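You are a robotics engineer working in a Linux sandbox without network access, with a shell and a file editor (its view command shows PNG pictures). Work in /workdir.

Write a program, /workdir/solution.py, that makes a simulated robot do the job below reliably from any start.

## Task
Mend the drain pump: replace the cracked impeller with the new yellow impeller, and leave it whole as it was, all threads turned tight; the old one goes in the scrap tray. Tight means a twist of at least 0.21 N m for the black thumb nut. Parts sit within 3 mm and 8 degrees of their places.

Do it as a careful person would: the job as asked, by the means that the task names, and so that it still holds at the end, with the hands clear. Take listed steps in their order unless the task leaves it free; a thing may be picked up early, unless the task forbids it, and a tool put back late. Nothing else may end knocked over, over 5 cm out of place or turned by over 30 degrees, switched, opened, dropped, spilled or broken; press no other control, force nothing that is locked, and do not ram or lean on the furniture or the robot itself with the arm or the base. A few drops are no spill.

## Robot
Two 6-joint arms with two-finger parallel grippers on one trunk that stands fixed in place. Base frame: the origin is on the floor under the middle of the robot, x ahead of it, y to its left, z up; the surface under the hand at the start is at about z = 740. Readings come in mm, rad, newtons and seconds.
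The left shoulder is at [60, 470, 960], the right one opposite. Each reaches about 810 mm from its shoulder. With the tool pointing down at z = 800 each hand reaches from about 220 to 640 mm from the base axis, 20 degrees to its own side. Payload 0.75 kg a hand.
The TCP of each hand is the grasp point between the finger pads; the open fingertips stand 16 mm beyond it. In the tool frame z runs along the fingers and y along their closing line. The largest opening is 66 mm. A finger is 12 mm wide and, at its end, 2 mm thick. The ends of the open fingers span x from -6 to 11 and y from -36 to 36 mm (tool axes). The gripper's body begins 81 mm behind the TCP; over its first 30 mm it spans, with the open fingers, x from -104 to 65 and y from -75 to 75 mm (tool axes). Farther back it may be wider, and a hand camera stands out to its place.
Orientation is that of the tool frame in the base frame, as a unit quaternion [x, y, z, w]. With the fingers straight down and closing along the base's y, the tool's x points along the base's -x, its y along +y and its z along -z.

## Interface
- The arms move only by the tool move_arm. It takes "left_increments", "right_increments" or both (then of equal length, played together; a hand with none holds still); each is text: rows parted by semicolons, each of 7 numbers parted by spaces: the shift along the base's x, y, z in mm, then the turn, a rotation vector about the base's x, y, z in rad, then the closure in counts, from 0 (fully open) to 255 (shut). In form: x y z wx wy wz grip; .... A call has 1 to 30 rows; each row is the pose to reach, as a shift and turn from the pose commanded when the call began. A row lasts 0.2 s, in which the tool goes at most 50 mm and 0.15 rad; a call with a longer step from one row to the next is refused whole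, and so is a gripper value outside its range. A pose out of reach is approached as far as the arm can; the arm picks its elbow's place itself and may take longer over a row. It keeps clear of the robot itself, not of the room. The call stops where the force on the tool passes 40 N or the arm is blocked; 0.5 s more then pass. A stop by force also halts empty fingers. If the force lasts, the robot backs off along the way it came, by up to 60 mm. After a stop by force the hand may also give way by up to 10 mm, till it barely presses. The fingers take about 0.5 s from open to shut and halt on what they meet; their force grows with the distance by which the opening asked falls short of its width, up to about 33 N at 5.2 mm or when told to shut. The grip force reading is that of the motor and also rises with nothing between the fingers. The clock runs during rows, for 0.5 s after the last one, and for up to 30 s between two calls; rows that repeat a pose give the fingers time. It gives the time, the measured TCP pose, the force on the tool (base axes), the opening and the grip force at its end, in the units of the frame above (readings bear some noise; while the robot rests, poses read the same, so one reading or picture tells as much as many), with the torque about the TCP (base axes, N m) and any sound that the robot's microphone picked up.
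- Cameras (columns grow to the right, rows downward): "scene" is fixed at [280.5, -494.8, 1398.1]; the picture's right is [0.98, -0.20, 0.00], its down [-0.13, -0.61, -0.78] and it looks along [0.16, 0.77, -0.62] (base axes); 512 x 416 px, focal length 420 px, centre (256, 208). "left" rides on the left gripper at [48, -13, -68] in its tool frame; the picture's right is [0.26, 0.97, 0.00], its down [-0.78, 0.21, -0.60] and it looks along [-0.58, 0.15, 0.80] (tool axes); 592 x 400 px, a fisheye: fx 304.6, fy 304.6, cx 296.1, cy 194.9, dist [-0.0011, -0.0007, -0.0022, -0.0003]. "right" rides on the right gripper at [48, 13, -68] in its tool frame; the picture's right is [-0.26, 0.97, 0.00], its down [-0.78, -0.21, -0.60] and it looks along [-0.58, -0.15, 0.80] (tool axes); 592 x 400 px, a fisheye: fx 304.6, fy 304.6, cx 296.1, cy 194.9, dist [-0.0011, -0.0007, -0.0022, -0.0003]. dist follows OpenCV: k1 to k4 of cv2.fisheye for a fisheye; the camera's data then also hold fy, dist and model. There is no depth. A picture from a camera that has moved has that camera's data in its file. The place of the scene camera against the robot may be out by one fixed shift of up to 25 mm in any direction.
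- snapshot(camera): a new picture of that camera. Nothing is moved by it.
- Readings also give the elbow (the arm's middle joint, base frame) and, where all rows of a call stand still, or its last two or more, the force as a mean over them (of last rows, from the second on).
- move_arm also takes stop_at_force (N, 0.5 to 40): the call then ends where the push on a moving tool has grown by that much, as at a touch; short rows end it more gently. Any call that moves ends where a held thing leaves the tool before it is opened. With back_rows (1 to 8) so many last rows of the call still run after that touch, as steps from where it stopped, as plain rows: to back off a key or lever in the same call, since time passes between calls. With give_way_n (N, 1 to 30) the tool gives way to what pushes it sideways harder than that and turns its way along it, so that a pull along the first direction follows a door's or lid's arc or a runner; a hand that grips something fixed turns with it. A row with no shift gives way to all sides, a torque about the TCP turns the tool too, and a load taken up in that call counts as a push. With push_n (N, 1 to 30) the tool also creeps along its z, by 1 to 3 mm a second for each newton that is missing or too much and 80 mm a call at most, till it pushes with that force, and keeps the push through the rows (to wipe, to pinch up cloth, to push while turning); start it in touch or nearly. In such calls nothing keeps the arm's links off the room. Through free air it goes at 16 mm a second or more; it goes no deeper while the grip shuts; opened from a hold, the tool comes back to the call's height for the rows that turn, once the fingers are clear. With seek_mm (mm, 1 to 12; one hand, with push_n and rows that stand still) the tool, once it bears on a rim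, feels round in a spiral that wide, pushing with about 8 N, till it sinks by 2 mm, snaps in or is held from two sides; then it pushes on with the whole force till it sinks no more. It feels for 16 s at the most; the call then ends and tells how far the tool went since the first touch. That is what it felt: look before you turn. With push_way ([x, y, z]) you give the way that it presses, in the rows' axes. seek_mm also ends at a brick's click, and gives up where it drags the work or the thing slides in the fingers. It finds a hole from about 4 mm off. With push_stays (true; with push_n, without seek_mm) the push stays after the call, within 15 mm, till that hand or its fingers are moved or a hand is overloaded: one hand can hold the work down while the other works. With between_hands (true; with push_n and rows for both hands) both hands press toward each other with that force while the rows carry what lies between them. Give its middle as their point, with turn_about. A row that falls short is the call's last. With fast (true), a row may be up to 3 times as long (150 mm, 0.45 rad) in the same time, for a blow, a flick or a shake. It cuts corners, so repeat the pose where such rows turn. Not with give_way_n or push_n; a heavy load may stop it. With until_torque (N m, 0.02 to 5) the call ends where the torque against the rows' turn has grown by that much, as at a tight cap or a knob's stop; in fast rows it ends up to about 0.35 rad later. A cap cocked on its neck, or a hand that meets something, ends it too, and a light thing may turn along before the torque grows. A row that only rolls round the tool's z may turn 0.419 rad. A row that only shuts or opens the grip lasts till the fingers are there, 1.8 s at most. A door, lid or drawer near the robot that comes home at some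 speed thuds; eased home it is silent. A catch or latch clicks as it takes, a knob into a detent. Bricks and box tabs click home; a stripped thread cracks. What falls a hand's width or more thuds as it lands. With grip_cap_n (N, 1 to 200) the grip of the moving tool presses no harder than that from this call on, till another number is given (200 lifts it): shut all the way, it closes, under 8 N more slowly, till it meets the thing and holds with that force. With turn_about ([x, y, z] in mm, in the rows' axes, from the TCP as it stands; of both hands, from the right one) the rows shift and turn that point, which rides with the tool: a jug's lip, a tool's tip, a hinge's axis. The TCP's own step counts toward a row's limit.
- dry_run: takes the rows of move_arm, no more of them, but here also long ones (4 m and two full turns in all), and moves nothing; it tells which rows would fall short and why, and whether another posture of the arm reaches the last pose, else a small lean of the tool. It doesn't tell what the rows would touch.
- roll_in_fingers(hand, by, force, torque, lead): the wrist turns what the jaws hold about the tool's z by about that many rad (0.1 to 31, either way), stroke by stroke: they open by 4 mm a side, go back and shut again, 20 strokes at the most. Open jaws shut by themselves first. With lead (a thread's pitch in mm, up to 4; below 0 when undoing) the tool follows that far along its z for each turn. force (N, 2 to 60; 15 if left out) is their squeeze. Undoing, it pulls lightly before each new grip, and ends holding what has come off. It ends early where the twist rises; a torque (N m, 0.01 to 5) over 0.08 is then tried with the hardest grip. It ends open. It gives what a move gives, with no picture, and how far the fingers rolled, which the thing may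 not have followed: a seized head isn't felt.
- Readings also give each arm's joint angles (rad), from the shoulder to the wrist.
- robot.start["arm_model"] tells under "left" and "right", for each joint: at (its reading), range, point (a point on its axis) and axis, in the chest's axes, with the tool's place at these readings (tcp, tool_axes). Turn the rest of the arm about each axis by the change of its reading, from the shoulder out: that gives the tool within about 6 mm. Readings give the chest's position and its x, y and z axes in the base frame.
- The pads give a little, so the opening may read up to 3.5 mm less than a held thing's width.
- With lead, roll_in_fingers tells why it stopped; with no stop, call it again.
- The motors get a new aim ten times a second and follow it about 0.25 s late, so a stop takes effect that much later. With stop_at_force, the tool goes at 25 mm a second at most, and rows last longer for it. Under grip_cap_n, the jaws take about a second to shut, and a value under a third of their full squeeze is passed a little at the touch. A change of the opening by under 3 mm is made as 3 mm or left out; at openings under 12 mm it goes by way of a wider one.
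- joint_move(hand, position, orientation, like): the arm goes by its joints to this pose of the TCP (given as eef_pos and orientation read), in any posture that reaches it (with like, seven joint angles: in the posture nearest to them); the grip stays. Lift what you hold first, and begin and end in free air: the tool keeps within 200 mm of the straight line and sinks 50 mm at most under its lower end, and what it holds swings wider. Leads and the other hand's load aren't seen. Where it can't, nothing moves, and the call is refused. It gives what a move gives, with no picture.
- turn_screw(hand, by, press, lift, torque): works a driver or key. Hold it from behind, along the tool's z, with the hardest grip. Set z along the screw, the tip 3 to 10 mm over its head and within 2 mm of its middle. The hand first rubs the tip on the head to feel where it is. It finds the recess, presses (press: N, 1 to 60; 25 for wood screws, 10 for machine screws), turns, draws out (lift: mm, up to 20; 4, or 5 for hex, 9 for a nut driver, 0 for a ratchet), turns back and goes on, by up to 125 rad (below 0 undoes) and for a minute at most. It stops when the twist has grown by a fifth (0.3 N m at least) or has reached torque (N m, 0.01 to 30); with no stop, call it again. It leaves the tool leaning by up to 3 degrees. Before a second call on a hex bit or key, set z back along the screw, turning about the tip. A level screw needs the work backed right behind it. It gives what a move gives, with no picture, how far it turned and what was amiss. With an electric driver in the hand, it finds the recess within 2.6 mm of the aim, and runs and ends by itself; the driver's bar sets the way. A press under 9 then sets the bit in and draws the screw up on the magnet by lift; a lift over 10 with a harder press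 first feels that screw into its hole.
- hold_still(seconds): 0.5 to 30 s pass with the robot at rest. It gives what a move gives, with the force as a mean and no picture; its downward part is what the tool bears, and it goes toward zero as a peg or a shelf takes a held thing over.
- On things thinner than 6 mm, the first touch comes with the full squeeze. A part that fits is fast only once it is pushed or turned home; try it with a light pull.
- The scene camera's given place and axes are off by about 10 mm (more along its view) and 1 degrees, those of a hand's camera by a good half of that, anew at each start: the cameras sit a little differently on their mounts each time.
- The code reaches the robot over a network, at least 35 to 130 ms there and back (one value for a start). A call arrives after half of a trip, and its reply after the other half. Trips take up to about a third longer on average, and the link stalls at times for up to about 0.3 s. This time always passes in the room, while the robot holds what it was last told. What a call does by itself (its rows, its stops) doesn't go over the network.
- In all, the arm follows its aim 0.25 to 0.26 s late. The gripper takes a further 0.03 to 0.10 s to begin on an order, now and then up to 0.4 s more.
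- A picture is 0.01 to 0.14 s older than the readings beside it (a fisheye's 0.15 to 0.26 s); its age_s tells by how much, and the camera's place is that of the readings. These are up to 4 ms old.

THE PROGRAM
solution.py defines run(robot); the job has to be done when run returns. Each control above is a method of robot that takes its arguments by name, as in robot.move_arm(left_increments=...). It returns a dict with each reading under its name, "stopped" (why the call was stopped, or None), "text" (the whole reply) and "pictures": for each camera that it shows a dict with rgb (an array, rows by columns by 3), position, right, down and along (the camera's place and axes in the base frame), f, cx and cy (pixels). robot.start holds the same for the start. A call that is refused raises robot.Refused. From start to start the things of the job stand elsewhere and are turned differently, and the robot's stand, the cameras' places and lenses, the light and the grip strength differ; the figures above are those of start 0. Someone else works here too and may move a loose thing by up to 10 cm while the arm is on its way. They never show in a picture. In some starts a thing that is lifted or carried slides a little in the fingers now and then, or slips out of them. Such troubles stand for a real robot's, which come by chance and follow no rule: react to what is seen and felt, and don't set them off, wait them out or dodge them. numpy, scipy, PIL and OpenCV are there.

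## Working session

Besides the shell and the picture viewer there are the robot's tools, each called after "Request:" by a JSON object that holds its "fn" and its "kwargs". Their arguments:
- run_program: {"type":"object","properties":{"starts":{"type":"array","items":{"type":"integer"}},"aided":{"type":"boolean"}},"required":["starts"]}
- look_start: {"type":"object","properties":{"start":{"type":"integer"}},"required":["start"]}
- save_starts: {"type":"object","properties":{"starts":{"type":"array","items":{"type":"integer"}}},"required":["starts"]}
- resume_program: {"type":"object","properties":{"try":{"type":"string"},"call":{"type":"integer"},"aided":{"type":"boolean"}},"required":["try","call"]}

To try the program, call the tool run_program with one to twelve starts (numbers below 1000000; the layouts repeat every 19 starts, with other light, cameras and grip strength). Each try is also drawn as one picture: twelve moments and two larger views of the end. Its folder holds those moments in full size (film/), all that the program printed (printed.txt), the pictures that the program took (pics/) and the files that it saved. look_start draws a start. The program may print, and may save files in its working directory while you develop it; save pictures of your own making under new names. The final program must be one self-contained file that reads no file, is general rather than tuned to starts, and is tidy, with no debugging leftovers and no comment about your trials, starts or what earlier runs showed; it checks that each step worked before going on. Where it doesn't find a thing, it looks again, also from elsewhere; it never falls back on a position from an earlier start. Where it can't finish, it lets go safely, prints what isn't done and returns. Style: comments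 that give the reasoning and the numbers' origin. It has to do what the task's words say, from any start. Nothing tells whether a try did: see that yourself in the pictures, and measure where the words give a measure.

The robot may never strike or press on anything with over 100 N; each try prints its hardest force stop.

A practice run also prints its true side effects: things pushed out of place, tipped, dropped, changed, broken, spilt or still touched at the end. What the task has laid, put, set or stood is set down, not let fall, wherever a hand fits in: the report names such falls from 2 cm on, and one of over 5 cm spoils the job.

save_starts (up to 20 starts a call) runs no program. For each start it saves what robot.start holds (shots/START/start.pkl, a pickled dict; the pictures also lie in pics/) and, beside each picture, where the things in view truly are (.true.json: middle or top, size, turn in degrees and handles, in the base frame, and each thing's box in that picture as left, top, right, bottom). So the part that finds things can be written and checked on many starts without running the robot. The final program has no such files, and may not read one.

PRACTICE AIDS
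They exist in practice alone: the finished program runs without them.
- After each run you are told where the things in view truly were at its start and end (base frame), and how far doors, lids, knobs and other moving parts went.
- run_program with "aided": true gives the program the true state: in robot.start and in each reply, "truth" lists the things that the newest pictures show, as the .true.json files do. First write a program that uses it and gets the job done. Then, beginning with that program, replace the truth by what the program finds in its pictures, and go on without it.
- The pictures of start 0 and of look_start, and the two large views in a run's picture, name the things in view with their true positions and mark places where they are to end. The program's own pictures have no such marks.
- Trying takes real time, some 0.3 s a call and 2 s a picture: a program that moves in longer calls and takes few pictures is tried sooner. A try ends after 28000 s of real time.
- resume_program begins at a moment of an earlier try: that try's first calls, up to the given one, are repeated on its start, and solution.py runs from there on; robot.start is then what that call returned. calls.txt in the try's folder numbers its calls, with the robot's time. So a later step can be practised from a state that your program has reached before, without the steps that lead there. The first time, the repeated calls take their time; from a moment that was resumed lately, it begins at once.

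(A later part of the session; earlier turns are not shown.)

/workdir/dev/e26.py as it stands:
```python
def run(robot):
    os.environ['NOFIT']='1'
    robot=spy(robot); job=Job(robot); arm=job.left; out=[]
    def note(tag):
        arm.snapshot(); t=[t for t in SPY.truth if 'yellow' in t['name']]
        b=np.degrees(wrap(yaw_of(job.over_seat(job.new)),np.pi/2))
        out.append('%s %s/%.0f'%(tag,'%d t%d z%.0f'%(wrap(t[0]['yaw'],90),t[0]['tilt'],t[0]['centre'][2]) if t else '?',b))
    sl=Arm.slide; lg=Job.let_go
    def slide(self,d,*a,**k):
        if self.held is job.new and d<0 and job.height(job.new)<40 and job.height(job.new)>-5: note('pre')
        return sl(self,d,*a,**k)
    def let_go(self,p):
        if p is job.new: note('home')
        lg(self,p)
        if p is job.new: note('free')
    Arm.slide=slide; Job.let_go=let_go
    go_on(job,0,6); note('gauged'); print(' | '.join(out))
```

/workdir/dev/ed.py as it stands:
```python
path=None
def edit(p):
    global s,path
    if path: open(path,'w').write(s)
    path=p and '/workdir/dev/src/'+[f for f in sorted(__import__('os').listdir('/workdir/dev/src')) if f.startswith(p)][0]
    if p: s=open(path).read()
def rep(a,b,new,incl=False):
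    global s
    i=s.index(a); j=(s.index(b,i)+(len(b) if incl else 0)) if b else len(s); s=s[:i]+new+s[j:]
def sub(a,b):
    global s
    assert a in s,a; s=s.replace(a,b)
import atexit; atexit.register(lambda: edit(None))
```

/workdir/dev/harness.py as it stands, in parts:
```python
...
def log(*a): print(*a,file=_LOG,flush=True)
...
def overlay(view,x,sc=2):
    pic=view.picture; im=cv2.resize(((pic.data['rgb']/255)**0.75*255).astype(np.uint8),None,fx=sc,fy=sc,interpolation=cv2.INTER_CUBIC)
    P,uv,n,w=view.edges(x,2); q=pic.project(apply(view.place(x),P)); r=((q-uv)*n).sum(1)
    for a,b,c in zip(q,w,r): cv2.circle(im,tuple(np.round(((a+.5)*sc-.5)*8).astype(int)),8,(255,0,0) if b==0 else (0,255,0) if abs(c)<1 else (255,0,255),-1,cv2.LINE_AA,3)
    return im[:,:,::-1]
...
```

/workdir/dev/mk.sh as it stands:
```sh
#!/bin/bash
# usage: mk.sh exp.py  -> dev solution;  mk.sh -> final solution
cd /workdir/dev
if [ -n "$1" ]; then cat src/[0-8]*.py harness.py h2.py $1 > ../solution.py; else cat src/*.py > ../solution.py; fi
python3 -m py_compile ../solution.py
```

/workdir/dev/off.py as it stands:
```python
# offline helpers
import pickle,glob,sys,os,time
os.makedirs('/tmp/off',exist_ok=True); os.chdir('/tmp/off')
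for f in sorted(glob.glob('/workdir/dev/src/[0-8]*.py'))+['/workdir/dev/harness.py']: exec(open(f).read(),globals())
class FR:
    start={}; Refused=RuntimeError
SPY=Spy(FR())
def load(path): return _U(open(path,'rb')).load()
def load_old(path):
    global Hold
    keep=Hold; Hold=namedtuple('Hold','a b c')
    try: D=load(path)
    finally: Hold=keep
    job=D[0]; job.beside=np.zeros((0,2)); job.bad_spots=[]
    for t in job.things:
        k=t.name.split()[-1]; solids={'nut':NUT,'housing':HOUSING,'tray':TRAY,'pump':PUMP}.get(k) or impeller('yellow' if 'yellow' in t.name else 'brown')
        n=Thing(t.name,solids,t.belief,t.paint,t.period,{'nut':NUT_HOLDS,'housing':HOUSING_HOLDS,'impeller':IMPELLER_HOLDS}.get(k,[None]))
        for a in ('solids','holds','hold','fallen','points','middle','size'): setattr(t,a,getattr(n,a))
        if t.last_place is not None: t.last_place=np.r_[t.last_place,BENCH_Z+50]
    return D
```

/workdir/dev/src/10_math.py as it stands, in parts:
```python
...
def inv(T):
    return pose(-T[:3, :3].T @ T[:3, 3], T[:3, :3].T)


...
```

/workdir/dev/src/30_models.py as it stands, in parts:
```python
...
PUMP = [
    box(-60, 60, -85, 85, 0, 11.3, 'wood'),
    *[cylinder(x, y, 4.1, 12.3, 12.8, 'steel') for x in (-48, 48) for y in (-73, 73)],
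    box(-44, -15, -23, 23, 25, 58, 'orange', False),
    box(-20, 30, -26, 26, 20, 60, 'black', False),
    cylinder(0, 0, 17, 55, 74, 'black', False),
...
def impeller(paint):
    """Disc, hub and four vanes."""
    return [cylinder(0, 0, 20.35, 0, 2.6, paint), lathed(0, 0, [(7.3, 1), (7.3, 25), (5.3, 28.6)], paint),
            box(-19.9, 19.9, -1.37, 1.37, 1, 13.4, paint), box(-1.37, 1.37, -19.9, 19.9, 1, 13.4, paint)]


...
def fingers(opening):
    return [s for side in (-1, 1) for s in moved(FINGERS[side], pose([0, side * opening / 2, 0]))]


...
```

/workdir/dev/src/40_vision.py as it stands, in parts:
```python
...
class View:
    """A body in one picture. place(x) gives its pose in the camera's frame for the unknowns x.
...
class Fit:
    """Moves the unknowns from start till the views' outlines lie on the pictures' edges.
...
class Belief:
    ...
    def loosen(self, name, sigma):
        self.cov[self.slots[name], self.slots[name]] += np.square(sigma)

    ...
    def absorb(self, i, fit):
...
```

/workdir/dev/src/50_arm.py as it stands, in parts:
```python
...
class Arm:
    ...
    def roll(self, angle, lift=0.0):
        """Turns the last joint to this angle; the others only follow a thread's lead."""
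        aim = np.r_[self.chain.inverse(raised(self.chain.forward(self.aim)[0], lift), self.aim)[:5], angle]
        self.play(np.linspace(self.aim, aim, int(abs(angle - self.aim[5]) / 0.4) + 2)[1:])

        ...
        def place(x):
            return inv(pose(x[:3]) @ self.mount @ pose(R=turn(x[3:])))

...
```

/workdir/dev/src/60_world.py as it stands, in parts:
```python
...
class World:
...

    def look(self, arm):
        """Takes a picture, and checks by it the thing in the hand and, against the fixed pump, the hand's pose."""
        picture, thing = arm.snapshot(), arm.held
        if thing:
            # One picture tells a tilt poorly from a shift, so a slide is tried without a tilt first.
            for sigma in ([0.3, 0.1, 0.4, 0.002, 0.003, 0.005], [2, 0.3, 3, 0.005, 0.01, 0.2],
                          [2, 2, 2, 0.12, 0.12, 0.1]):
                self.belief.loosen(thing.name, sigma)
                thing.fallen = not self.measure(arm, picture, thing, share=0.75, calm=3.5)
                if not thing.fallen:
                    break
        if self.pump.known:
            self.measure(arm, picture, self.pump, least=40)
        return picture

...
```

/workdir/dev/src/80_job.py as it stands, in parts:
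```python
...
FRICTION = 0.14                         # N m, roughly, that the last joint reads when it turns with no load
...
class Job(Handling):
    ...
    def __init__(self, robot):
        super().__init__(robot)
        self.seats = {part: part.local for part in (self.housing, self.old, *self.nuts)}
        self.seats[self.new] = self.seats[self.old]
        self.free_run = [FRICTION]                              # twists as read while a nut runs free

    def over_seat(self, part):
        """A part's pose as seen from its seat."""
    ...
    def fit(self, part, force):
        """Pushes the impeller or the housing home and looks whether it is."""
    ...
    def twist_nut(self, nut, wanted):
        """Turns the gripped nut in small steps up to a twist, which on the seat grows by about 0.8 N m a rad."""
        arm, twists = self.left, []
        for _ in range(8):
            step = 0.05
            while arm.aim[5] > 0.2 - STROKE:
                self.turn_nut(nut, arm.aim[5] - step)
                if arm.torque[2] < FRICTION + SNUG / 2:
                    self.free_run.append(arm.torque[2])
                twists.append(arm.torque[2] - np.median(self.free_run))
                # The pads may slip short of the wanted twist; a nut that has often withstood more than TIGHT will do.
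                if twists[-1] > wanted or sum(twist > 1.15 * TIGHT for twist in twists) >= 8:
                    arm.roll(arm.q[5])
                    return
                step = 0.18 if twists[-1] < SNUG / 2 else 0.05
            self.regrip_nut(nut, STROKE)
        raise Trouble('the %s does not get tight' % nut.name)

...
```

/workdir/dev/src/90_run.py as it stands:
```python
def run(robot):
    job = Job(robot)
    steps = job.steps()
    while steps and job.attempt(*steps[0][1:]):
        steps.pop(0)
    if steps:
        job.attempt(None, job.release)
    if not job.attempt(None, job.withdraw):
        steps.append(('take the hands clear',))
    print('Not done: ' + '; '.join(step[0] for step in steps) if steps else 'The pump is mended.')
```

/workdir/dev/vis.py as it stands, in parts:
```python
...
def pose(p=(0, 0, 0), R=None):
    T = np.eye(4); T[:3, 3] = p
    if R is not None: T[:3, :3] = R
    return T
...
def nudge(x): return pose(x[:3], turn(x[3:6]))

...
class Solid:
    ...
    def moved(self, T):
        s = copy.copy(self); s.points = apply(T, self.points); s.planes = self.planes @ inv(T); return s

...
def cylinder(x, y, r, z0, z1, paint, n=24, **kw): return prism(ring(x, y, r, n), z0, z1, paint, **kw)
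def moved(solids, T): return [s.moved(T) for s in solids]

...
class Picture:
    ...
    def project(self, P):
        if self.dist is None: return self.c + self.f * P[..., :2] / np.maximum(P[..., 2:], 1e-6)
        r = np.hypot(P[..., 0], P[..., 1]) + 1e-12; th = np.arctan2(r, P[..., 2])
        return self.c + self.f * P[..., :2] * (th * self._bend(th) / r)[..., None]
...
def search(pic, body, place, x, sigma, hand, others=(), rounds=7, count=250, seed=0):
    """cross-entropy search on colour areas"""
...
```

View /tmp/a.png

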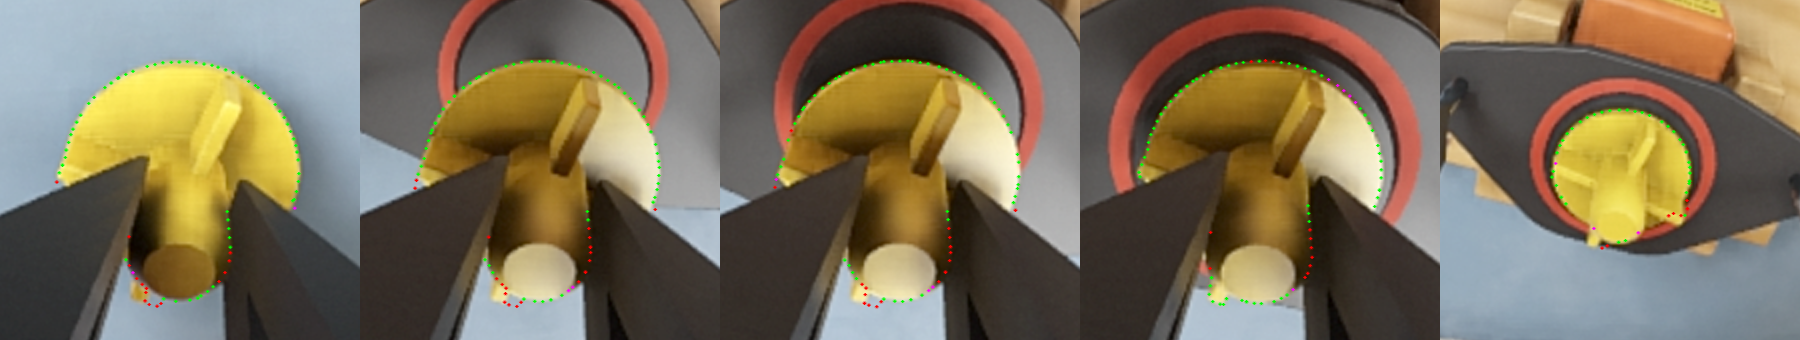

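```bash
cd /workdir/dev && cat > t33.py <<'EOF'
exec(open('/workdir/dev/off.py').read()); os.environ['NOFIT']='1'; Fit.__init__=_Finit
from multiprocessing import Pool
def scan(view,mean,root):
    starts=[mean+[0,0,0,0,0,0.04*k] for k in range(-8,9)]
    fits=[Fit([view],x,x,root,(3,2,2)) for x in starts]
    best=max(fits,key=lambda f:f.count*f.share)
    return (best if best.count>=fits[8].count+3 and best.share>fits[8].share+0.04 else fits[8]).x[5]
def one(d):
    out=[]
    for f in sorted(glob.glob(d+'/obs/*.pkl')):
        try: o=pickle.load(open(f,'rb'))
        except Exception: continue
        if o['thing']!='yellow impeller' or o['held']!=o['thing']: continue
        pic=Picture(o['pic']); T=o['poses'][o['thing']]
        view=View(pic,impeller('yellow'),lambda x:T@nudge(x),moved(PUMP,o['poses']['pump']),moved(fingers(o['width']),inv(o['eye'])))
        out.append([int(round(np.degrees(scan(view,np.r_[0,0,0,0,0,a],np.diag([.3,.3,.4,.003,.003,.01]))))) for a in (0,.15,-.15)])
    return d[-12:],out
with Pool(os.cpu_count()) as p:
    for d,o in p.map(one,sorted(glob.glob('/workdir/runs/05[125]_start*'))): print(d,' '.join('%d,%d,%d'%tuple(x) for x in o))
EOF
time python3 t33.py
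```

```text
/051_start43 0,0,0 0,1,0 0,2,1 0,0,0
/051_start44 0,0,0 0,-1,-9 0,2,1 0,-3,-27
/051_start45 0,0,0 0,0,0 0,0,0 0,0,0 0,0,0 0,0,0
/051_start46 0,0,0 0,0,1 0,1,1 0,-1,0
/051_start47 0,0,-9 0,0,0 0,0,0 0,0,1 0,0,1 0,0,1
/051_start48 0,0,0 0,0,0 0,0,0 0,0,0 0,1,0 0,0,0
/052_start51 0,0,0 0,0,1 0,0,0 0,0,0
/052_start52 0,1,0 0,1,0 0,1,0 0,0,-1
/052_start54 0,0,0 0,1,0 0,1,0 0,0,0
/052_start55 0,0,-1 0,0,1 0,0,0 0,0,0
/052_start57 0,0,-1 0,0,0 0,0,0 0,0,0
/052_start58 0,0,0 7,6,7 7,6,7 7,6,7
/055_start41 -9,-8,-8 -9,-8,-8 -9,-8,-8 0,0,0
/055_start60 0,0,0 0,0,0 0,0,0 0,0,0
/055_start61 0,0,0 -5,-5,-4 0,0,0 0,0,0
/055_start62 0,0,0 0,1,1 0,1,1 0,0,0
/055_start63 0,1,-1 0,1,1 0,0,0 0,0,1
/055_start64 0,1,0 0,0,0 0,1,-1 0,0,0 0,1,-1 0,0,0
/055_start65 0,0,0 0,0,0 0,1,0 0,0,0
/055_start66 0,2,0 0,0,-2 0,1,0 0,0,1 0,0,1 0,2,0
real	0m35.652s
user	1m5.778s
sys	0m0.507s
```

```bash
cd /workdir/dev && cat > p7.py <<'EOF'
exec(open('ed.py').read()); edit('60')
sub('''    def look(self, arm):
''','''    def measure_turn(self, arm, picture):
        """Tries turns of the held impeller, up to 18 degrees either way.

        Its turn shows only at the vanes' tips, a tenth of the outline, which is too little to draw a fit there.
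        """
        self.belief.loosen(arm.held.name, [0.3, 0.3, 0.4, 0.003, 0.003, 0.01])
        view, i, mean, root = self.view(arm, picture, arm.held)
        starts = [mean + [0, 0, 0, 0, 0, 0.04 * k] for k in sorted(range(-8, 9), key=abs)]
        fits = [Fit([view], x, x, root, (3, 2, 2)) for x in starts]
        unturned, best = fits[0], max(fits, key=lambda fit: fit.count * fit.share)
        better = best.count >= unturned.count + 3 and best.share > unturned.share + 0.04
        self.belief.absorb(i, best if better else unturned)

    def look(self, arm):
''')
sub("""                if not thing.fallen:
                    break
        if self.pump.known:""","""                if not thing.fallen:
                    break
            if thing is self.new and not thing.fallen:
                self.measure_turn(arm, picture)
        if self.pump.known:""")
edit('80')
sub("""                    arm.roll(arm.q[5])
                    return
""","""                    arm.roll(arm.q[5])
                    self.twists[nut] = max(twists)
                    return
""")
sub("""        self.free_run = [FRICTION]                              # twists as read while a nut runs free
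""","""        self.free_run = [FRICTION]                              # twists as read while a nut runs free
        self.twists = {}                                        # what each nut withstood when it was last turned
""")
edit('90')
sub("""    print('Not done: ' + '; '.join(step[0] for step in steps) if steps else 'The pump is mended.')""",
"""    if steps:
        print('Not done: ' + '; '.join(step[0] for step in steps))
    else:
        print('The pump is mended; the nuts withstand %.2f and %.2f N m.' % tuple(job.twists.values()))""")
EOF
python3 p7.py && ./mk.sh e26.py
```

```text
(no output)
```

Request:
{"fn": "run_program", "kwargs": {"starts": [41,58,61,67,68,69], "aided": true}}

```text
start 41: the program ran to its end; ended at 461 s after 292 calls; force stops 0; side effects: none; picture: runs/056_start41/film.png
truly, at the start (base frame, mm): yellow impeller middle [355.0, 121.0, 754.0], turned 161.0 degrees; pump housing middle [506.0, 150.0, 846.0], turned -90.0 degrees; black thumb nut middle [478.0, 204.0, 856.0], turned -90.0 degrees; black thumb nut middle [478.0, 96.0, 856.0], turned -90.0 degrees; drain scrap top [402.0, -120.0, 744.0], turned 48.0 degrees; scrap tray middle [402.0, -120.0, 755.0], turned 48.0 degrees; pump leaflet middle [761.0, 166.0, 873.0], turned -80.0 degrees
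truly, at the end (base frame, mm): yellow impeller middle [490.0, 150.0, 837.0], turned 179.0 degrees; pump housing middle [351.0, 389.0, 768.0], turned -66.0 degrees; black thumb nut middle [487.0, 333.0, 748.0], turned 50.0 degrees; black thumb nut middle [334.0, 231.0, 748.0], turned 17.0 degrees; cracked impeller middle [402.0, -122.0, 758.0], turned -145.0 degrees; drain scrap top [402.0, -120.0, 744.0], turned 48.0 degrees; scrap tray middle [402.0, -120.0, 755.0], turned 48.0 degrees; pump leaflet middle [761.0, 166.0, 873.0], turned -80.0 degrees
pre 0 t1 z854/0 | pre 0 t1 z844/-0 | home -1 t0 z837/0 | free -1 t0 z837/0 | gauged -1 t0 z837/0

start 58: the program ran to its end; ended at 475 s after 296 calls; force stops 0; side effects: none; picture: runs/056_start58/film.png
truly, at the start (base frame, mm): yellow impeller middle [352.0, 189.0, 754.0], turned -167.0 degrees; pump housing middle [556.0, 200.0, 846.0], turned -90.0 degrees; black thumb nut middle [528.0, 254.0, 856.0], turned -90.0 degrees; black thumb nut middle [528.0, 146.0, 856.0], turned -90.0 degrees; drain scrap top [470.0, -30.0, 744.0], turned -167.0 degrees; scrap tray middle [470.0, -30.0, 755.0], turned -167.0 degrees
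truly, at the end (base frame, mm): yellow impeller middle [540.0, 200.0, 836.0], turned 91.0 degrees; pump housing middle [407.0, 479.0, 768.0], turned -62.0 degrees; black thumb nut middle [528.0, 383.0, 748.0], turned 42.0 degrees; black thumb nut middle [380.0, 307.0, 748.0], turned 41.0 degrees; cracked impeller middle [473.0, -29.0, 758.0], turned -171.0 degrees; drain scrap top [470.0, -30.0, 744.0], turned -167.0 degrees; scrap tray middle [470.0, -30.0, 755.0], turned -167.0 degrees; pump leaflet middle [780.0, 20.0, 873.0], turned -96.0 degrees
pre 1 t0 z852/0 | pre 1 t0 z844/-0 | home 1 t0 z837/0 | free 1 t0 z836/0 | gauged 1 t0 z836/0

start 61: the program ran to its end; ended at 1401 s after 793 calls; force stops 0; side effects: none; picture: runs/056_start61/film.png
truly, at the start (base frame, mm): yellow impeller middle [367.0, 51.0, 754.0], turned 63.0 degrees; pump housing middle [506.0, 200.0, 846.0], turned -90.0 degrees; black thumb nut middle [478.0, 254.0, 856.0], turned -90.0 degrees; black thumb nut middle [478.0, 146.0, 856.0], turned -90.0 degrees; drain scrap top [428.0, -159.0, 744.0], turned -90.0 degrees; scrap tray middle [428.0, -159.0, 755.0], turned -90.0 degrees
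truly, at the end (base frame, mm): yellow impeller middle [367.0, 51.0, 754.0], turned 63.0 degrees; pump housing middle [327.0, 365.0, 768.0], turned -78.0 degrees; black thumb nut middle [475.0, 380.0, 748.0], turned 28.0 degrees; black thumb nut middle [342.0, 212.0, 748.0], turned -5.0 degrees; cracked impeller middle [430.0, -156.0, 758.0], turned -106.0 degrees; drain scrap top [428.0, -159.0, 744.0], turned -90.0 degrees; scrap tray middle [428.0, -159.0, 755.0], turned -90.0 degrees
Trouble: the cracked impeller is nowhere to be seen
Trouble: the cracked impeller is nowhere to be seen
Trouble: the cracked impeller is nowhere to be seen
Trouble: the cracked impeller is nowhere to be seen
Trouble: the cracked impeller is nowhere to be seen
Trouble: the cracked impeller is nowhere to be seen
Trouble: the cracked impeller is nowhere to be seen
Trouble: the cracked impeller is nowhere to be seen
Trouble: the cracked impeller is nowhere to be seen
Trouble: the cracked impeller is nowhere to be seen
NOT DONE scrap the cracked impeller
gauged -27 t0 z754/-26

start 67: the program ran to its end; ended at 471 s after 317 calls; force stops 0; side effects: none; picture: runs/056_start67/film.png
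truly, at the start (base frame, mm): yellow impeller middle [656.0, 159.0, 754.0], turned -164.0 degrees; pump housing middle [556.0, 200.0, 846.0], turned -90.0 degrees; black thumb nut middle [528.0, 254.0, 856.0], turned -90.0 degrees; black thumb nut middle [528.0, 146.0, 856.0], turned -90.0 degrees; drain scrap top [540.0, -131.0, 744.0], turned -105.0 degrees; scrap tray middle [540.0, -131.0, 755.0], turned -105.0 degrees
truly, at the end (base frame, mm): yellow impeller middle [540.0, 200.0, 837.0], turned -180.0 degrees; pump housing middle [385.0, 380.0, 768.0], turned -77.0 degrees; black thumb nut middle [535.0, 375.0, 748.0], turned 46.0 degrees; black thumb nut middle [390.0, 208.0, 748.0], turned 17.0 degrees; cracked impeller middle [539.0, -131.0, 758.0], turned -168.0 degrees; drain scrap top [540.0, -131.0, 744.0], turned -105.0 degrees; pump leaflet middle [821.0, 127.0, 873.0], turned -87.0 degrees; scrap tray middle [540.0, -131.0, 755.0], turned -105.0 degrees
pre 0 t1 z854/0 | pre 0 t1 z839/0 | home 0 t0 z837/0 | free 0 t0 z837/0 | gauged 0 t0 z837/0

start 68: the program ran to its end; ended at 418 s after 266 calls; force stops 0; side effects: none; picture: runs/056_start68/film.png
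truly, at the start (base frame, mm): yellow impeller middle [406.0, 234.0, 754.0], turned -129.0 degrees; pump housing middle [556.0, 250.0, 846.0], turned -90.0 degrees; black thumb nut middle [528.0, 304.0, 856.0], turned -90.0 degrees; black thumb nut middle [528.0, 196.0, 856.0], turned -90.0 degrees; cracked impeller middle [540.0, 250.0, 836.0], turned -90.0 degrees; drain scrap top [445.0, 22.0, 744.0], turned -29.0 degrees; scrap tray middle [445.0, 22.0, 755.0], turned -29.0 degrees
truly, at the end (base frame, mm): yellow impeller middle [540.0, 250.0, 837.0], turned 90.0 degrees; pump housing middle [403.0, 512.0, 768.0], turned -59.0 degrees; black thumb nut middle [526.0, 431.0, 748.0], turned 39.0 degrees; black thumb nut middle [378.0, 341.0, 748.0], turned 38.0 degrees; cracked impeller middle [444.0, 23.0, 758.0], turned -117.0 degrees; drain scrap top [445.0, 22.0, 744.0], turned -29.0 degrees; scrap tray middle [445.0, 22.0, 755.0], turned -29.0 degrees; pump leaflet middle [794.0, 209.0, 873.0], turned -79.0 degrees
pre 0 t0 z853/0 | pre 0 t0 z843/0 | home 0 t0 z837/0 | free 0 t0 z837/0 | gauged 0 t0 z837/0

start 69: the program ran to its end; ended at 627 s after 445 calls; force stops 2, the hardest at 40 N; side effects: none; picture: runs/056_start69/film.png
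truly, at the start (base frame, mm): yellow impeller middle [595.0, 147.0, 754.0], turned -94.0 degrees; pump housing middle [506.0, 150.0, 846.0], turned -90.0 degrees; black thumb nut middle [478.0, 204.0, 856.0], turned -90.0 degrees; black thumb nut middle [478.0, 96.0, 856.0], turned -90.0 degrees; drain scrap top [405.0, -119.0, 744.0], turned 36.0 degrees; scrap tray middle [405.0, -119.0, 755.0], turned 36.0 degrees
truly, at the end (base frame, mm): yellow impeller middle [490.0, 150.0, 837.0], turned -88.0 degrees; pump housing middle [350.0, 382.0, 768.0], turned -61.0 degrees; black thumb nut middle [488.0, 331.0, 748.0], turned 18.0 degrees; black thumb nut middle [335.0, 208.0, 748.0], turned -12.0 degrees; cracked impeller middle [406.0, -120.0, 758.0], turned -147.0 degrees; drain scrap top [405.0, -119.0, 744.0], turned 36.0 degrees; scrap tray middle [405.0, -119.0, 755.0], turned 36.0 degrees; pump leaflet middle [787.0, 94.0, 873.0], turned -73.0 degrees
Trouble: the yellow impeller has slid in the fingers
Trouble: the yellow impeller has slid in the fingers
pre 0 t0 z851/0 | pre 0 t0 z851/-0 | pre 0 t2 z849/-0 | pre 1 t4 z841/-0 | pre 2 t0 z837/1 | pre 2 t1 z837/1 | pre 2 t1 z837/1 | pre 2 t1 z837/3 | gauged 2 t1 z837/0
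```

```bash
cd /workdir/dev && awk '/=== step 5/{f=1} f' ../runs/056_start61/log.txt | grep "^[>!]\|share" | grep -v "travel\|settle\|plan\|look right -> *$\|look left -> *$" | sed 's/ \+/ /g' | awk '/lower right/{g=1} g' | cut -c1-150 | head -24; echo ======; awk '/=== step 6/{f=1} f' ../runs/056_start69/log.txt | grep "^[>!]\|meas yellow" | grep -v "travel\|settle\|plan\|look left -> *$" | sed 's/ \+/ /g; s/array//g; s/yellow impeller/Y/g' | cut -c1-170 | tail -48
```

```text
> #230 (7) lower right 744.0 -> 
 fit/0232_048 share 0.95 n 55 surprise 1.1
 fit/0232_049 share 0.78 n 58 surprise 1.3
 fit/0232_050 share 0.12 n 9 surprise 1.1
> #232 (0) find right cracked impeller -> False [('yellow im', [367.0, 51.0, 754.0], 63.0, 0), ('cracked i', [430.0, -156.0, 758.0], -106.0, 0)]
> #232 (0) refind right cracked impeller -> False [('yellow im', [367.0, 51.0, 754.0], 63.0, 0), ('cracked i', [430.0, -156.0, 758.0], -106.0, 0)]
 fit/0246_051 share 1.00 n 53 surprise 0.5
 fit/0246_052 share 0.05 n 8 surprise 0.6
 fit/0246_053 share 0.16 n 23 surprise 1.4
 fit/0246_054 share 0.08 n 8 surprise 1.0
 fit/0246_055 share 0.11 n 15 surprise 1.5
 fit/0246_056 share 0.06 n 7 surprise 0.8
 fit/0246_057 share 0.04 n 6 surprise 0.7
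 fit/0246_058 share 0.04 n 7 surprise 0.8
 fit/0246_059 share 0.05 n 7 surprise 0.3
> #246 (9) inspect cracked impeller -> False (array([ 431., -158., 750.]), False, [('yellow im', [367.0, 51.0, 754.0], 63.0, 0), ('cracked i', [430.0,
 fit/0251_060 share 0.99 n 252 surprise 0.9
 fit/0254_061 share 0.94 n 156 surprise 0.9
 fit/0258_062 share 0.93 n 77 surprise 1.7
 fit/0262_063 share 0.94 n 61 surprise 1.4
 fit/0270_064 share 0.98 n 168 surprise 0.9
 fit/0281_065 share 0.93 n 129 surprise 0.9
 fit/0284_066 share 0.98 n 194 surprise 1.0
 fit/0287_067 share 0.96 n 53 surprise 1.0
======
 meas Y change [ 0.06 -0.02 -0.11] [ 0.01 0.02 -0.07] at [492.71 151.72 842.16] [ -0.03 0.08 -89.81] in hand [ 1.49 0.02 28.26] [ -0.66 0.23 -90.4 ]
> #307 (2) look left -> ('Y', 'local', ([ 1.5, 0. , 28.2]), ([ -1., 0., -90.]), 'rel', ([-0.5, -0.4, 20.7]), [('yellow im', [487.0, 149.0, 852.0], -180.0, 0), ('cracked i
> #320 (5) slide -9.1 32.0 -> False (([-0.38, -0.51, 33.08]), ([492.8, 152.7, 870.3]))
 meas Y change [ 0.09 -0.15 -0.05] [ 0.08 0.07 -0.11] at [494.07 152.79 842.16] [ 0.42 -0.5 -89.76] in hand [ 1.63 -0.14 28.11] [ -0.66 0.38 -90.56]
> #322 (2) look left -> ('Y', 'local', ([ 1.7, -0.2, 28. ]), ([ -1., 0., -91.]), 'rel', ([ 0.2, 0.2, 20.5]), [('yellow im', [487.0, 149.0, 851.0], -180.0, 1), ('cracked i
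> #334 (6) slide -9.1 32.0 -> False (([ 0.9, -1.1, 1.3]), ([492.9, 152.3, 870.1]))
 meas Y change [ 0.03 -0. -0.04] [ 0.04 0.05 -0.07] at [494.24 152.25 842.17] [ 0.17 -0.62 -90.02] in hand [ 1.73 -0.17 27.95] [ -0.67 0.57 -90.77]
> #336 (2) look left -> ('Y', 'local', ([ 1.7, -0.2, 28. ]), ([ -1., 1., -91.]), 'rel', ([ 0.9, 0.5, 20.6]), [('yellow im', [487.0, 149.0, 851.0], -180.0, 1), ('cracked i
! #338 502s in put_on Y 0.0 32.0: the Y has slid in the fingers
 meas Y change [-0.15 0.03 -0.04] [0.08 0.01 0.07] at [590.7 378.25 784.31] [ -0.02 0.39 -57.95] in hand [ 1.59 -0.15 27.93] [ -0.61 0.68 -90.78]
> #343 (2) look left -> ('Y', 'local', ([ 1.5, -0.1, 28. ]), ([ -1., 1., -91.]), 'rel', ([ 96.7, 225.3, -37.8]), [('yellow im', [587.0, 374.0, 793.0], -148.0, 0), ('crack
> #349 (4) slide -17.1 7.0 -> False (([-2.43, 0.35, 8.4 ]), ([597.2, 375.4, 773.2]))
> #352 (8) lower left 740.0 -> 
> #352 (12) put_down left -> 
 meas Y change [ 0.01 1.48 -0.16] [-0.01 -0.01 0.48] at [598.71 377.2 740.03] [ 0. -0. -52.8]
> #356 (0) refind left Y -> True (([598.7, 377.2, 740. ]), -53, [('yellow im', [594.0, 373.0, 754.0], -143.0, 0), ('cracked i', [406.0, -120.0, 758.0], -147.0, 0)])
 meas Y change [-1.43 -0.98 -0.65] [-0.01 -0.04 0.33] at [598.81 375.51 740.22] [ -0. -0.03 -53.12]
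> #360 (0) refind left Y -> True (([598.8, 375.5, 740.2]), -53, [('yellow im', [594.0, 373.0, 754.0], -143.0, 0), ('cracked i', [406.0, -120.0, 758.0], -147.0, 0)])
 meas Y change [ 0.06 -0. -0.19] [-0.01 -0.1 0.02] at [598.76 375.55 740.28] [ -0.03 -0.1 -53.14]
> #365 (5) grip left Y -> 
 meas Y change [ 1.1 0.04 -2.46] [0.17 0.15 0.41] at [598.45 375.1 769.29] [ -0.25 0.1 -53.46] in hand [ 0.91 0.08 29.73] [0.09 0.14 0.19]
> #368 (2) look left -> ('Y', 'local', ([ 1. , 0. , 29.1]), ([-0., -0., 0.]), 'rel', ([103.5, 223.1, -52.2]), [('yellow im', [595.0, 372.0, 781.0], -143.0, 0), ('cracked 
> #368 (16) pick Y -> 
 meas Y change [ 0.24 -0.07 -0.2 ] [-0.08 -0.06 -0.04] at [493.93 150.18 862.24] [ 0.33 0.08 -0.09] in hand [ 1.27 -0.04 28.92] [-0.09 -0.24 0.11]
> #371 (2) look left -> ('Y', 'local', ([ 1.4, -0.1, 28.6]), ([-0., -0., -9.]), 'rel', ([-2.4, -3.2, 41. ]), [('yellow im', [491.0, 148.0, 872.0], -81.0, 1), ('cracked i'
 meas Y change [ 0.04 -0.02 -0.1 ] [-0.02 -0.01 -0.02] at [494.76 153.68 841.77] [0.34 0.29 0.47] in hand [ 1.39 -0.1 28.55] [-0.1 -0.28 -9.02]
> #374 (2) look left -> ('Y', 'local', ([ 1.4, -0.1, 28.5]), ([-0., -0., -9.]), 'rel', ([-0.5, 1.6, 20.3]), [('yellow im', [493.0, 152.0, 851.0], -90.0, 1), ('cracked i',
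> #391 (3) slide -6.5 32.0 -> True (([ 5.47, -4.64, 9.6 ]), ([493.6, 151.8, 859.7]))
> #398 (5) slide -15.6 32.0 -> False (([ 9.18, -6.89, 32.27]), ([493.5, 152.1, 855.4]))
 meas Y change [0.25 0.11 0.06] [-0.11 0.06 -0.18] at [492.74 152.03 826.76] [-0.58 -1.61 0.24] in hand [ 1.65 0. 28.54] [-0.23 -0.22 -9.21]
> #400 (2) look left -> ('Y', 'local', ([ 1.7, 0.1, 28.6]), ([ -0., -0., -10.]), 'rel', ([-3.3, -0.5, 5.3]), [('yellow im', [490.0, 150.0, 837.0], -88.0, 0), ('cracked i'
> #408 (5) slide -2.0 32.0 -> False (([ 7.1 , -5.8 , 32.28]), ([492.2, 152.1, 855.9]))
 meas Y change [0.23 0.08 0.09] [-0.07 0.07 -0.35] at [492.04 151.6 827.12] [-1.61 -2.86 0.98] in hand [ 1.9 0.15 28.64] [ -0.38 -0.1 -10.15]
> #410 (2) look left -> ('Y', 'local', ([ 1.9, 0.2, 28.6]), ([ -0., -0., -10.]), 'rel', ([-3.2, -0.8, 5.4]), [('yellow im', [490.0, 150.0, 837.0], -88.0, 1), ('cracked i'
> #418 (5) slide -2.0 32.0 -> False (([ 4.9 , -4.27, 32.02]), ([491.9, 152.1, 855.9]))
 meas Y change [0.07 0.08 0.05] [-0.04 0.09 -0.16] at [491.98 151.53 827.15] [-2. -3.4 1.42] in hand [ 2.01 0.27 28.66] [ -0.5 0.07 -10.58]
> #420 (2) look left -> ('Y', 'local', ([ 2. , 0.3, 28.7]), ([ -1., 0., -11.]), 'rel', ([-3.2, -0.6, 5.4]), [('yellow im', [490.0, 150.0, 837.0], -88.0, 1), ('cracked i',
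> #429 (6) slide -2.0 32.0 -> False (([ 6.8, -4.7, 1.1]), ([491.1, 152.3, 855.8]))
 meas Y FAILED
 meas Y FAILED
 meas Y FAILED
 meas Y FAILED
 meas Y change [0.58 0.14 0.02] [-1.72 4.88 -1.77] at [491.14 151.61 826.93] [-0.18 0.36 2.91] in hand [ 2.59 0.45 28.72] [ -2.71 4.88 -12.42]
> #431 (2) look left -> ('Y', 'local', ([ 2.6, 0.5, 28.7]), ([ -3., 5., -12.]), 'rel', ([-3.6, -0.4, 5.3]), [('yellow im', [490.0, 150.0, 837.0], -88.0, 1), ('cracked i',
! #432 614s in put_on Y 0.0 32.0: the Y has slid in the fingers
> #436 (1) slide -5.3 7.0 -> False (([ 3.18, -2.01, 10.45]), ([491.5, 152.7, 855.9]))
 meas Y change [0.1 0.12 5.11] [ 0.01 -0.02 -0.64] at [494.4 152.32 821.98] [ 0.12 -0.01 0.7 ]
> #443 (4) gauge Y -> 0.3
```

```bash
cd /workdir/dev && awk '/=== step 6/{f=1} f' ../runs/056_start69/log.txt | grep -B1 "meas pump " | grep -v "^--" | sed 's/ \+/ /g' | cut -c1-110 | paste - - | head -14 | cut -c1-170; grep "calibrate" ../runs/056_start69/log.txt; python3 - <<'EOF'
import cv2,glob,numpy as np
a=[cv2.imread(glob.glob('/workdir/runs/056_start61/fit/%s.jpg'%n)[0]) for n in ('0232_049','0246_051')]
fs=sorted(glob.glob('/workdir/runs/056_start69/fit/0307_*.jpg')); print(len(fs),fs[-1])
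b=[cv2.imread(fs[-1]),cv2.imread(sorted(glob.glob('/workdir/runs/056_start69/fit/0400_*.jpg'))[-1])]
cv2.imwrite('/tmp/a.png',cv2.resize(np.vstack([np.hstack(a),np.hstack(b)]),None,fx=.7,fy=.7,interpolation=cv2.INTER_AREA))
EOF
```

```text
 fit/0257_063 share 1.00 n 59 surprise 3.7	 meas pump change [-2.66 0.52 -0.04] [-0.06 -0.18 0.01] at [494.23 152.62 739.93] [ 0.02 -0.01 0.2 ]
 fit/0261_066 share 0.58 n 47 surprise 2.6	 meas pump FAILED
 meas pump FAILED	 lead [ 0.9 -2.7 6.9] dq [ 2. -14. 6. 2. -6. 6.]
 meas pump FAILED	 fit/0270_093 share 0.65 n 31 surprise 2.9
 meas pump FAILED	 meas pump FAILED
 fit/0273_111 share 0.86 n 50 surprise 0.3	 meas pump FAILED
 fit/0283_113 share 0.93 n 39 surprise 2.4	 meas pump FAILED
 meas pump FAILED	 lead [ 6.3 0.4 13.5] dq [ -3. -23. -5. 2. -5. -4.]
 meas pump FAILED	 lead [ 6.3 -0.2 13.3] dq [ -2. -25. 2. 1. -15. -6.]
 meas pump FAILED	 lead [ 2.2 -3.7 6.1] dq [ 5. -11. -1. 2. -2. -1.]
 meas pump FAILED	 fit/0301_141 share 0.89 n 54 surprise 3.4
 meas pump change [-2.78 0.9 -0.73] [ 0.02 -0.06 -0.19] at [494.36 152.74 739.75] [ 0.11 -0.01 0.12]	 fit/0304_160 share 0.99 n 236 surprise 6.0
 meas pump change [-3.36 1.29 0.15] [-0.12 -0.18 -0.02] at [494.29 152.78 739.74] [0.1 0. 0.11]	 fit/0307_179 share 0.99 n 257 surprise 2.9
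 meas pump change [-1.07 0.55 0.18] [-0.07 -0.03 -0.01] at [494.25 152.78 739.74] [0.09 0.02 0.1 ]	 fit/0322_198 share 0.99 n 261 surprise 1.1
> #12 (9) calibrate  -> True [-5.8 -0.6 -1. ]
> #23 (9) calibrate  -> True [  2.2  -0.1 -15.8]Traceback (most recent call last):
  File "<stdin>", line 2, in <module>
IndexError: list index out of range
```

View /tmp/a.png

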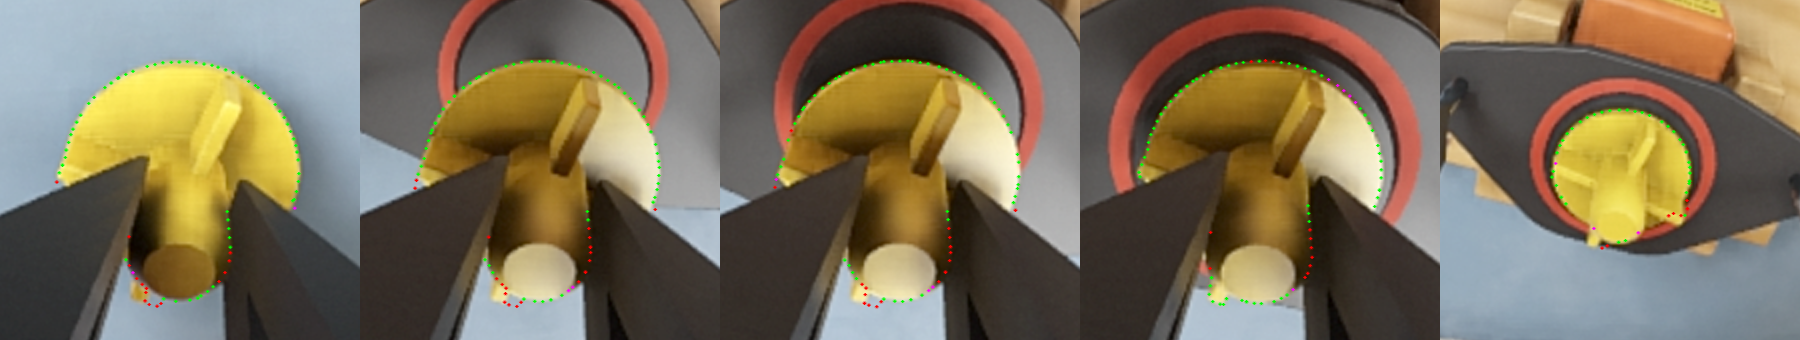

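```bash
cd /workdir/dev && awk '/=== step 6/{f=1} f' ../runs/056_start69/log.txt | grep "meas yellow\|^> plan\|^> .*grip\|^> .*look left -> ('y" | sed 's/ \+/ /g; s/array//g; s/yellow impeller/Y/g' | cut -c1-165 | head -19; cat > t34.py <<'EOF'
exec(open('/workdir/dev/off.py').read()); os.environ['NOFIT']='1'; Fit.__init__=_Finit
def crop(view,x,T,pic):
    c=pic.project(T[:3,3]).astype(int)*3; im=cv2.copyMakeBorder(overlay(view,x,3).copy(),300,300,300,300,0); return im[c[1]+50:c[1]+550,c[0]+50:c[0]+550]
ims=[]
job,arm,data,thing,truth=load('/workdir/runs/056_start61/finds/0232_cracked_impeller.pkl'); pic=Picture(data)
view,i,mean,root=job.view(arm,pic,thing); ims.append(crop(view,mean,view.place(mean),pic))
job,shots,thing,guess,truth=load('/workdir/runs/056_start61/ids/0246.pkl'); s=shots[1]; pic=Picture(s[0]); T=s[1]@pose(guess)
ims.append(crop(View(pic,[cylinder(0,0,.1,0,.1,'black')],lambda x:T),np.zeros(6),T,pic))
f=sorted(glob.glob('/workdir/runs/056_start69/obs/0307_*.pkl'))[0]; o=pickle.load(open(f,'rb')); pic=Picture(o['pic']); T=o['poses']['yellow impeller']
view=View(pic,impeller('yellow'),lambda x:T@nudge(x),moved(PUMP,o['poses']['pump']),moved(fingers(o['width']),inv(o['eye'])))
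ims.append(crop(view,np.zeros(6),T,pic))
for s in (.4,3,10):
    fit=Fit([view],np.zeros(6),np.zeros(6),np.diag([s,s,s,.003,.003,.01]),(3,2,2,2)); print(s,'%.2f'%fit.share,fit.count,(o['eye']@view.place(fit.x))[:3,3],np.sqrt(np.diag(fit.cov))[:3])
cv2.imwrite('/tmp/b.png',np.hstack(ims))
EOF
python3 t34.py
```

```text
 meas Y change [ 0.03 0.04 -0.2 ] [ 0.29 -0. 2.41] at [599.78 149.79 740.04] [-0. -0.01 52.75]
> plan left cost 5.3 hold 0 lean 11 inhand 11 [ 0.6 1.2 0.6 -0.1 1.2 -2.6] 0.4s
 meas Y change [-2.28 0.87 -1.22] [ 0.04 0. -0.3 ] at [597.22 149.3 740.22] [ 0. 0.01 53.06]
> plan left cost 4.7 hold 0 lean 11 inhand 11 [ 0.6 1.1 0.7 -0.1 1.2 -2.6] 0.2s
 meas Y change [ 0.58 0.13 -0.22] [ 0.05 -0.01 -0.23] at [597.64 149.15 740.31] [ 0.01 0.01 53.29]
> #267 (6) grip left Y -> 
 meas Y FAILED
 meas Y FAILED
 meas Y FAILED
 meas Y FAILED
 meas Y change [ 5.8 0.26 -1.97] [-5.98 -2.51 6.49] at [605.74 144.44 777.53] [-3.32 4.19 45.53] in hand [-1.54 0.04 29.84] [-18.41 -3.91 126.63]
 meas Y change [-0.02 -0.02 0.04] [ 0.13 0.15 -0.41] at [594.11 376.54 786.68] [ 0.07 0.01 76.51] in hand [-1.52 0.02 29.77] [-18.01 -3.78 125.6 ]
 meas Y change [-1.43 -0.83 -0.21] [ 0. -0.02 0. ] at [596.12 373.81 740.04] [-0. -0. 94.71]
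> plan left cost 0.1 hold 0 lean 0 inhand 0 [ 0.2 0.9 1.1 -0. 1.1 0.4] 0.1s
 meas Y FAILED
 meas Y FAILED
> plan left cost 0.3 hold 0 lean 0 inhand 0 [ 0.2 0.9 1.1 -0. 1.1 -0.5] 0.1s
 meas Y change [-1.95 -1.4 -0.69] [ 0. -0.03 0.05] at [596.33 372.22 740.21] [-0.02 -0.02 43.48]
> plan left cost 0.3 hold 0 lean 0 inhand 0 [ 0.2 0.9 1.1 -0. 1.2 -0.5] 0.2s
0.4 0.90 60 [ 1.53  0.02 28.18] [0.09 0.12 0.27]
3 0.89 59 [ 1.57  0.01 28.06] [0.1  0.15 0.4 ]
10 0.91 60 [ 1.57  0.01 28.04] [0.1  0.15 0.4 ]
```

View /tmp/b.png

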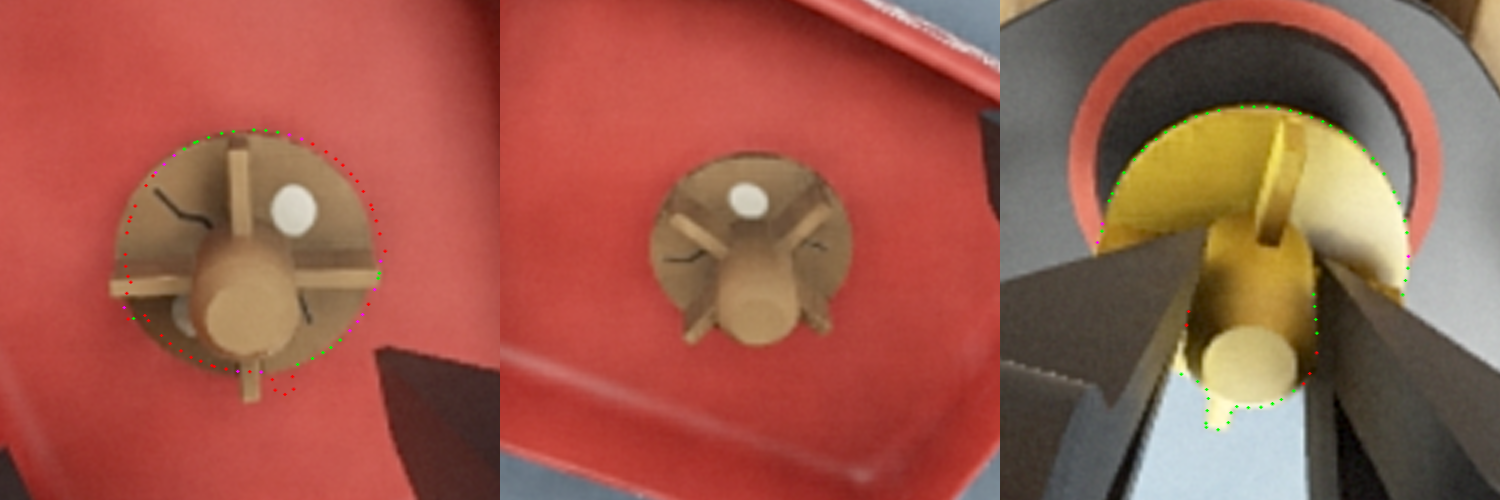

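```bash
cd /workdir/dev && cat > t35.py <<'EOF'
import glob,re,sys,numpy as np
np.set_printoptions(precision=1,suppress=True,linewidth=200)
from numpy import array
Z={'yellow impeller':836.5,'nut':856.3,'pump housing':846}
rows={}
for d in sorted(sum([glob.glob('/workdir/runs/%s_start*'%a) for a in sys.argv[1:]],[])):
    try: L=open(d+'/log.txt').read().split('\n')
    except Exception: continue
    seen=set(); last=None
    for l in L:
        m=re.search(r'meas pump change.* at \[\s*(\S+)\s+(\S+)',l)
        if m: shaft=np.array([round((float(m[1])+10)/50)*50-10,round(float(m[2])/50)*50])
        if "look left -> ('" not in l: continue
        name,_,loc,rot,_,rel,tr=eval(l.split('-> ',1)[1]); k='nut' if 'nut' in name else name
        if k not in Z or not tr or name in seen or np.hypot(*rel[:2])>6: continue
        top={'nut':14,'yellow impeller':15.5,'pump housing':44}[k]
        if not top+2<rel[2]<top+13: continue
        o=np.r_[shaft+({'nut':(-12,54 if 'first' in name else -54),'pump housing':(16.3,0)}.get(k,(0,0))),Z[k]]
        t=min((np.array(t[1])-o for t in tr),key=lambda t:np.linalg.norm(t-rel))
        if np.linalg.norm(t-rel)>15: continue
        seen.add(name); rows.setdefault(k,[]).append((d[-11:],rel-t,loc))
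for k,r in rows.items():
    e=np.array([x[1] for x in r]); z=np.array([x[2] for x in r]); print(k,len(r),'belief-truth mean',e.mean(0),'sd',e.std(0),'local',z.mean(0),z.std(0),'corr z',np.corrcoef(e[:,2],z[:,2])[0,1].round(2))
    if k.startswith('y'): print('  '.join('%s x%.1f z%.1f l%.1f'%(x[0][-2:],x[1][0],x[1][2],x[2][2]) for x in r[-14:]))
EOF
python3 t35.py '03[5-9]' '04[0-9]' '05[56]'
```

```text
(no output)
```

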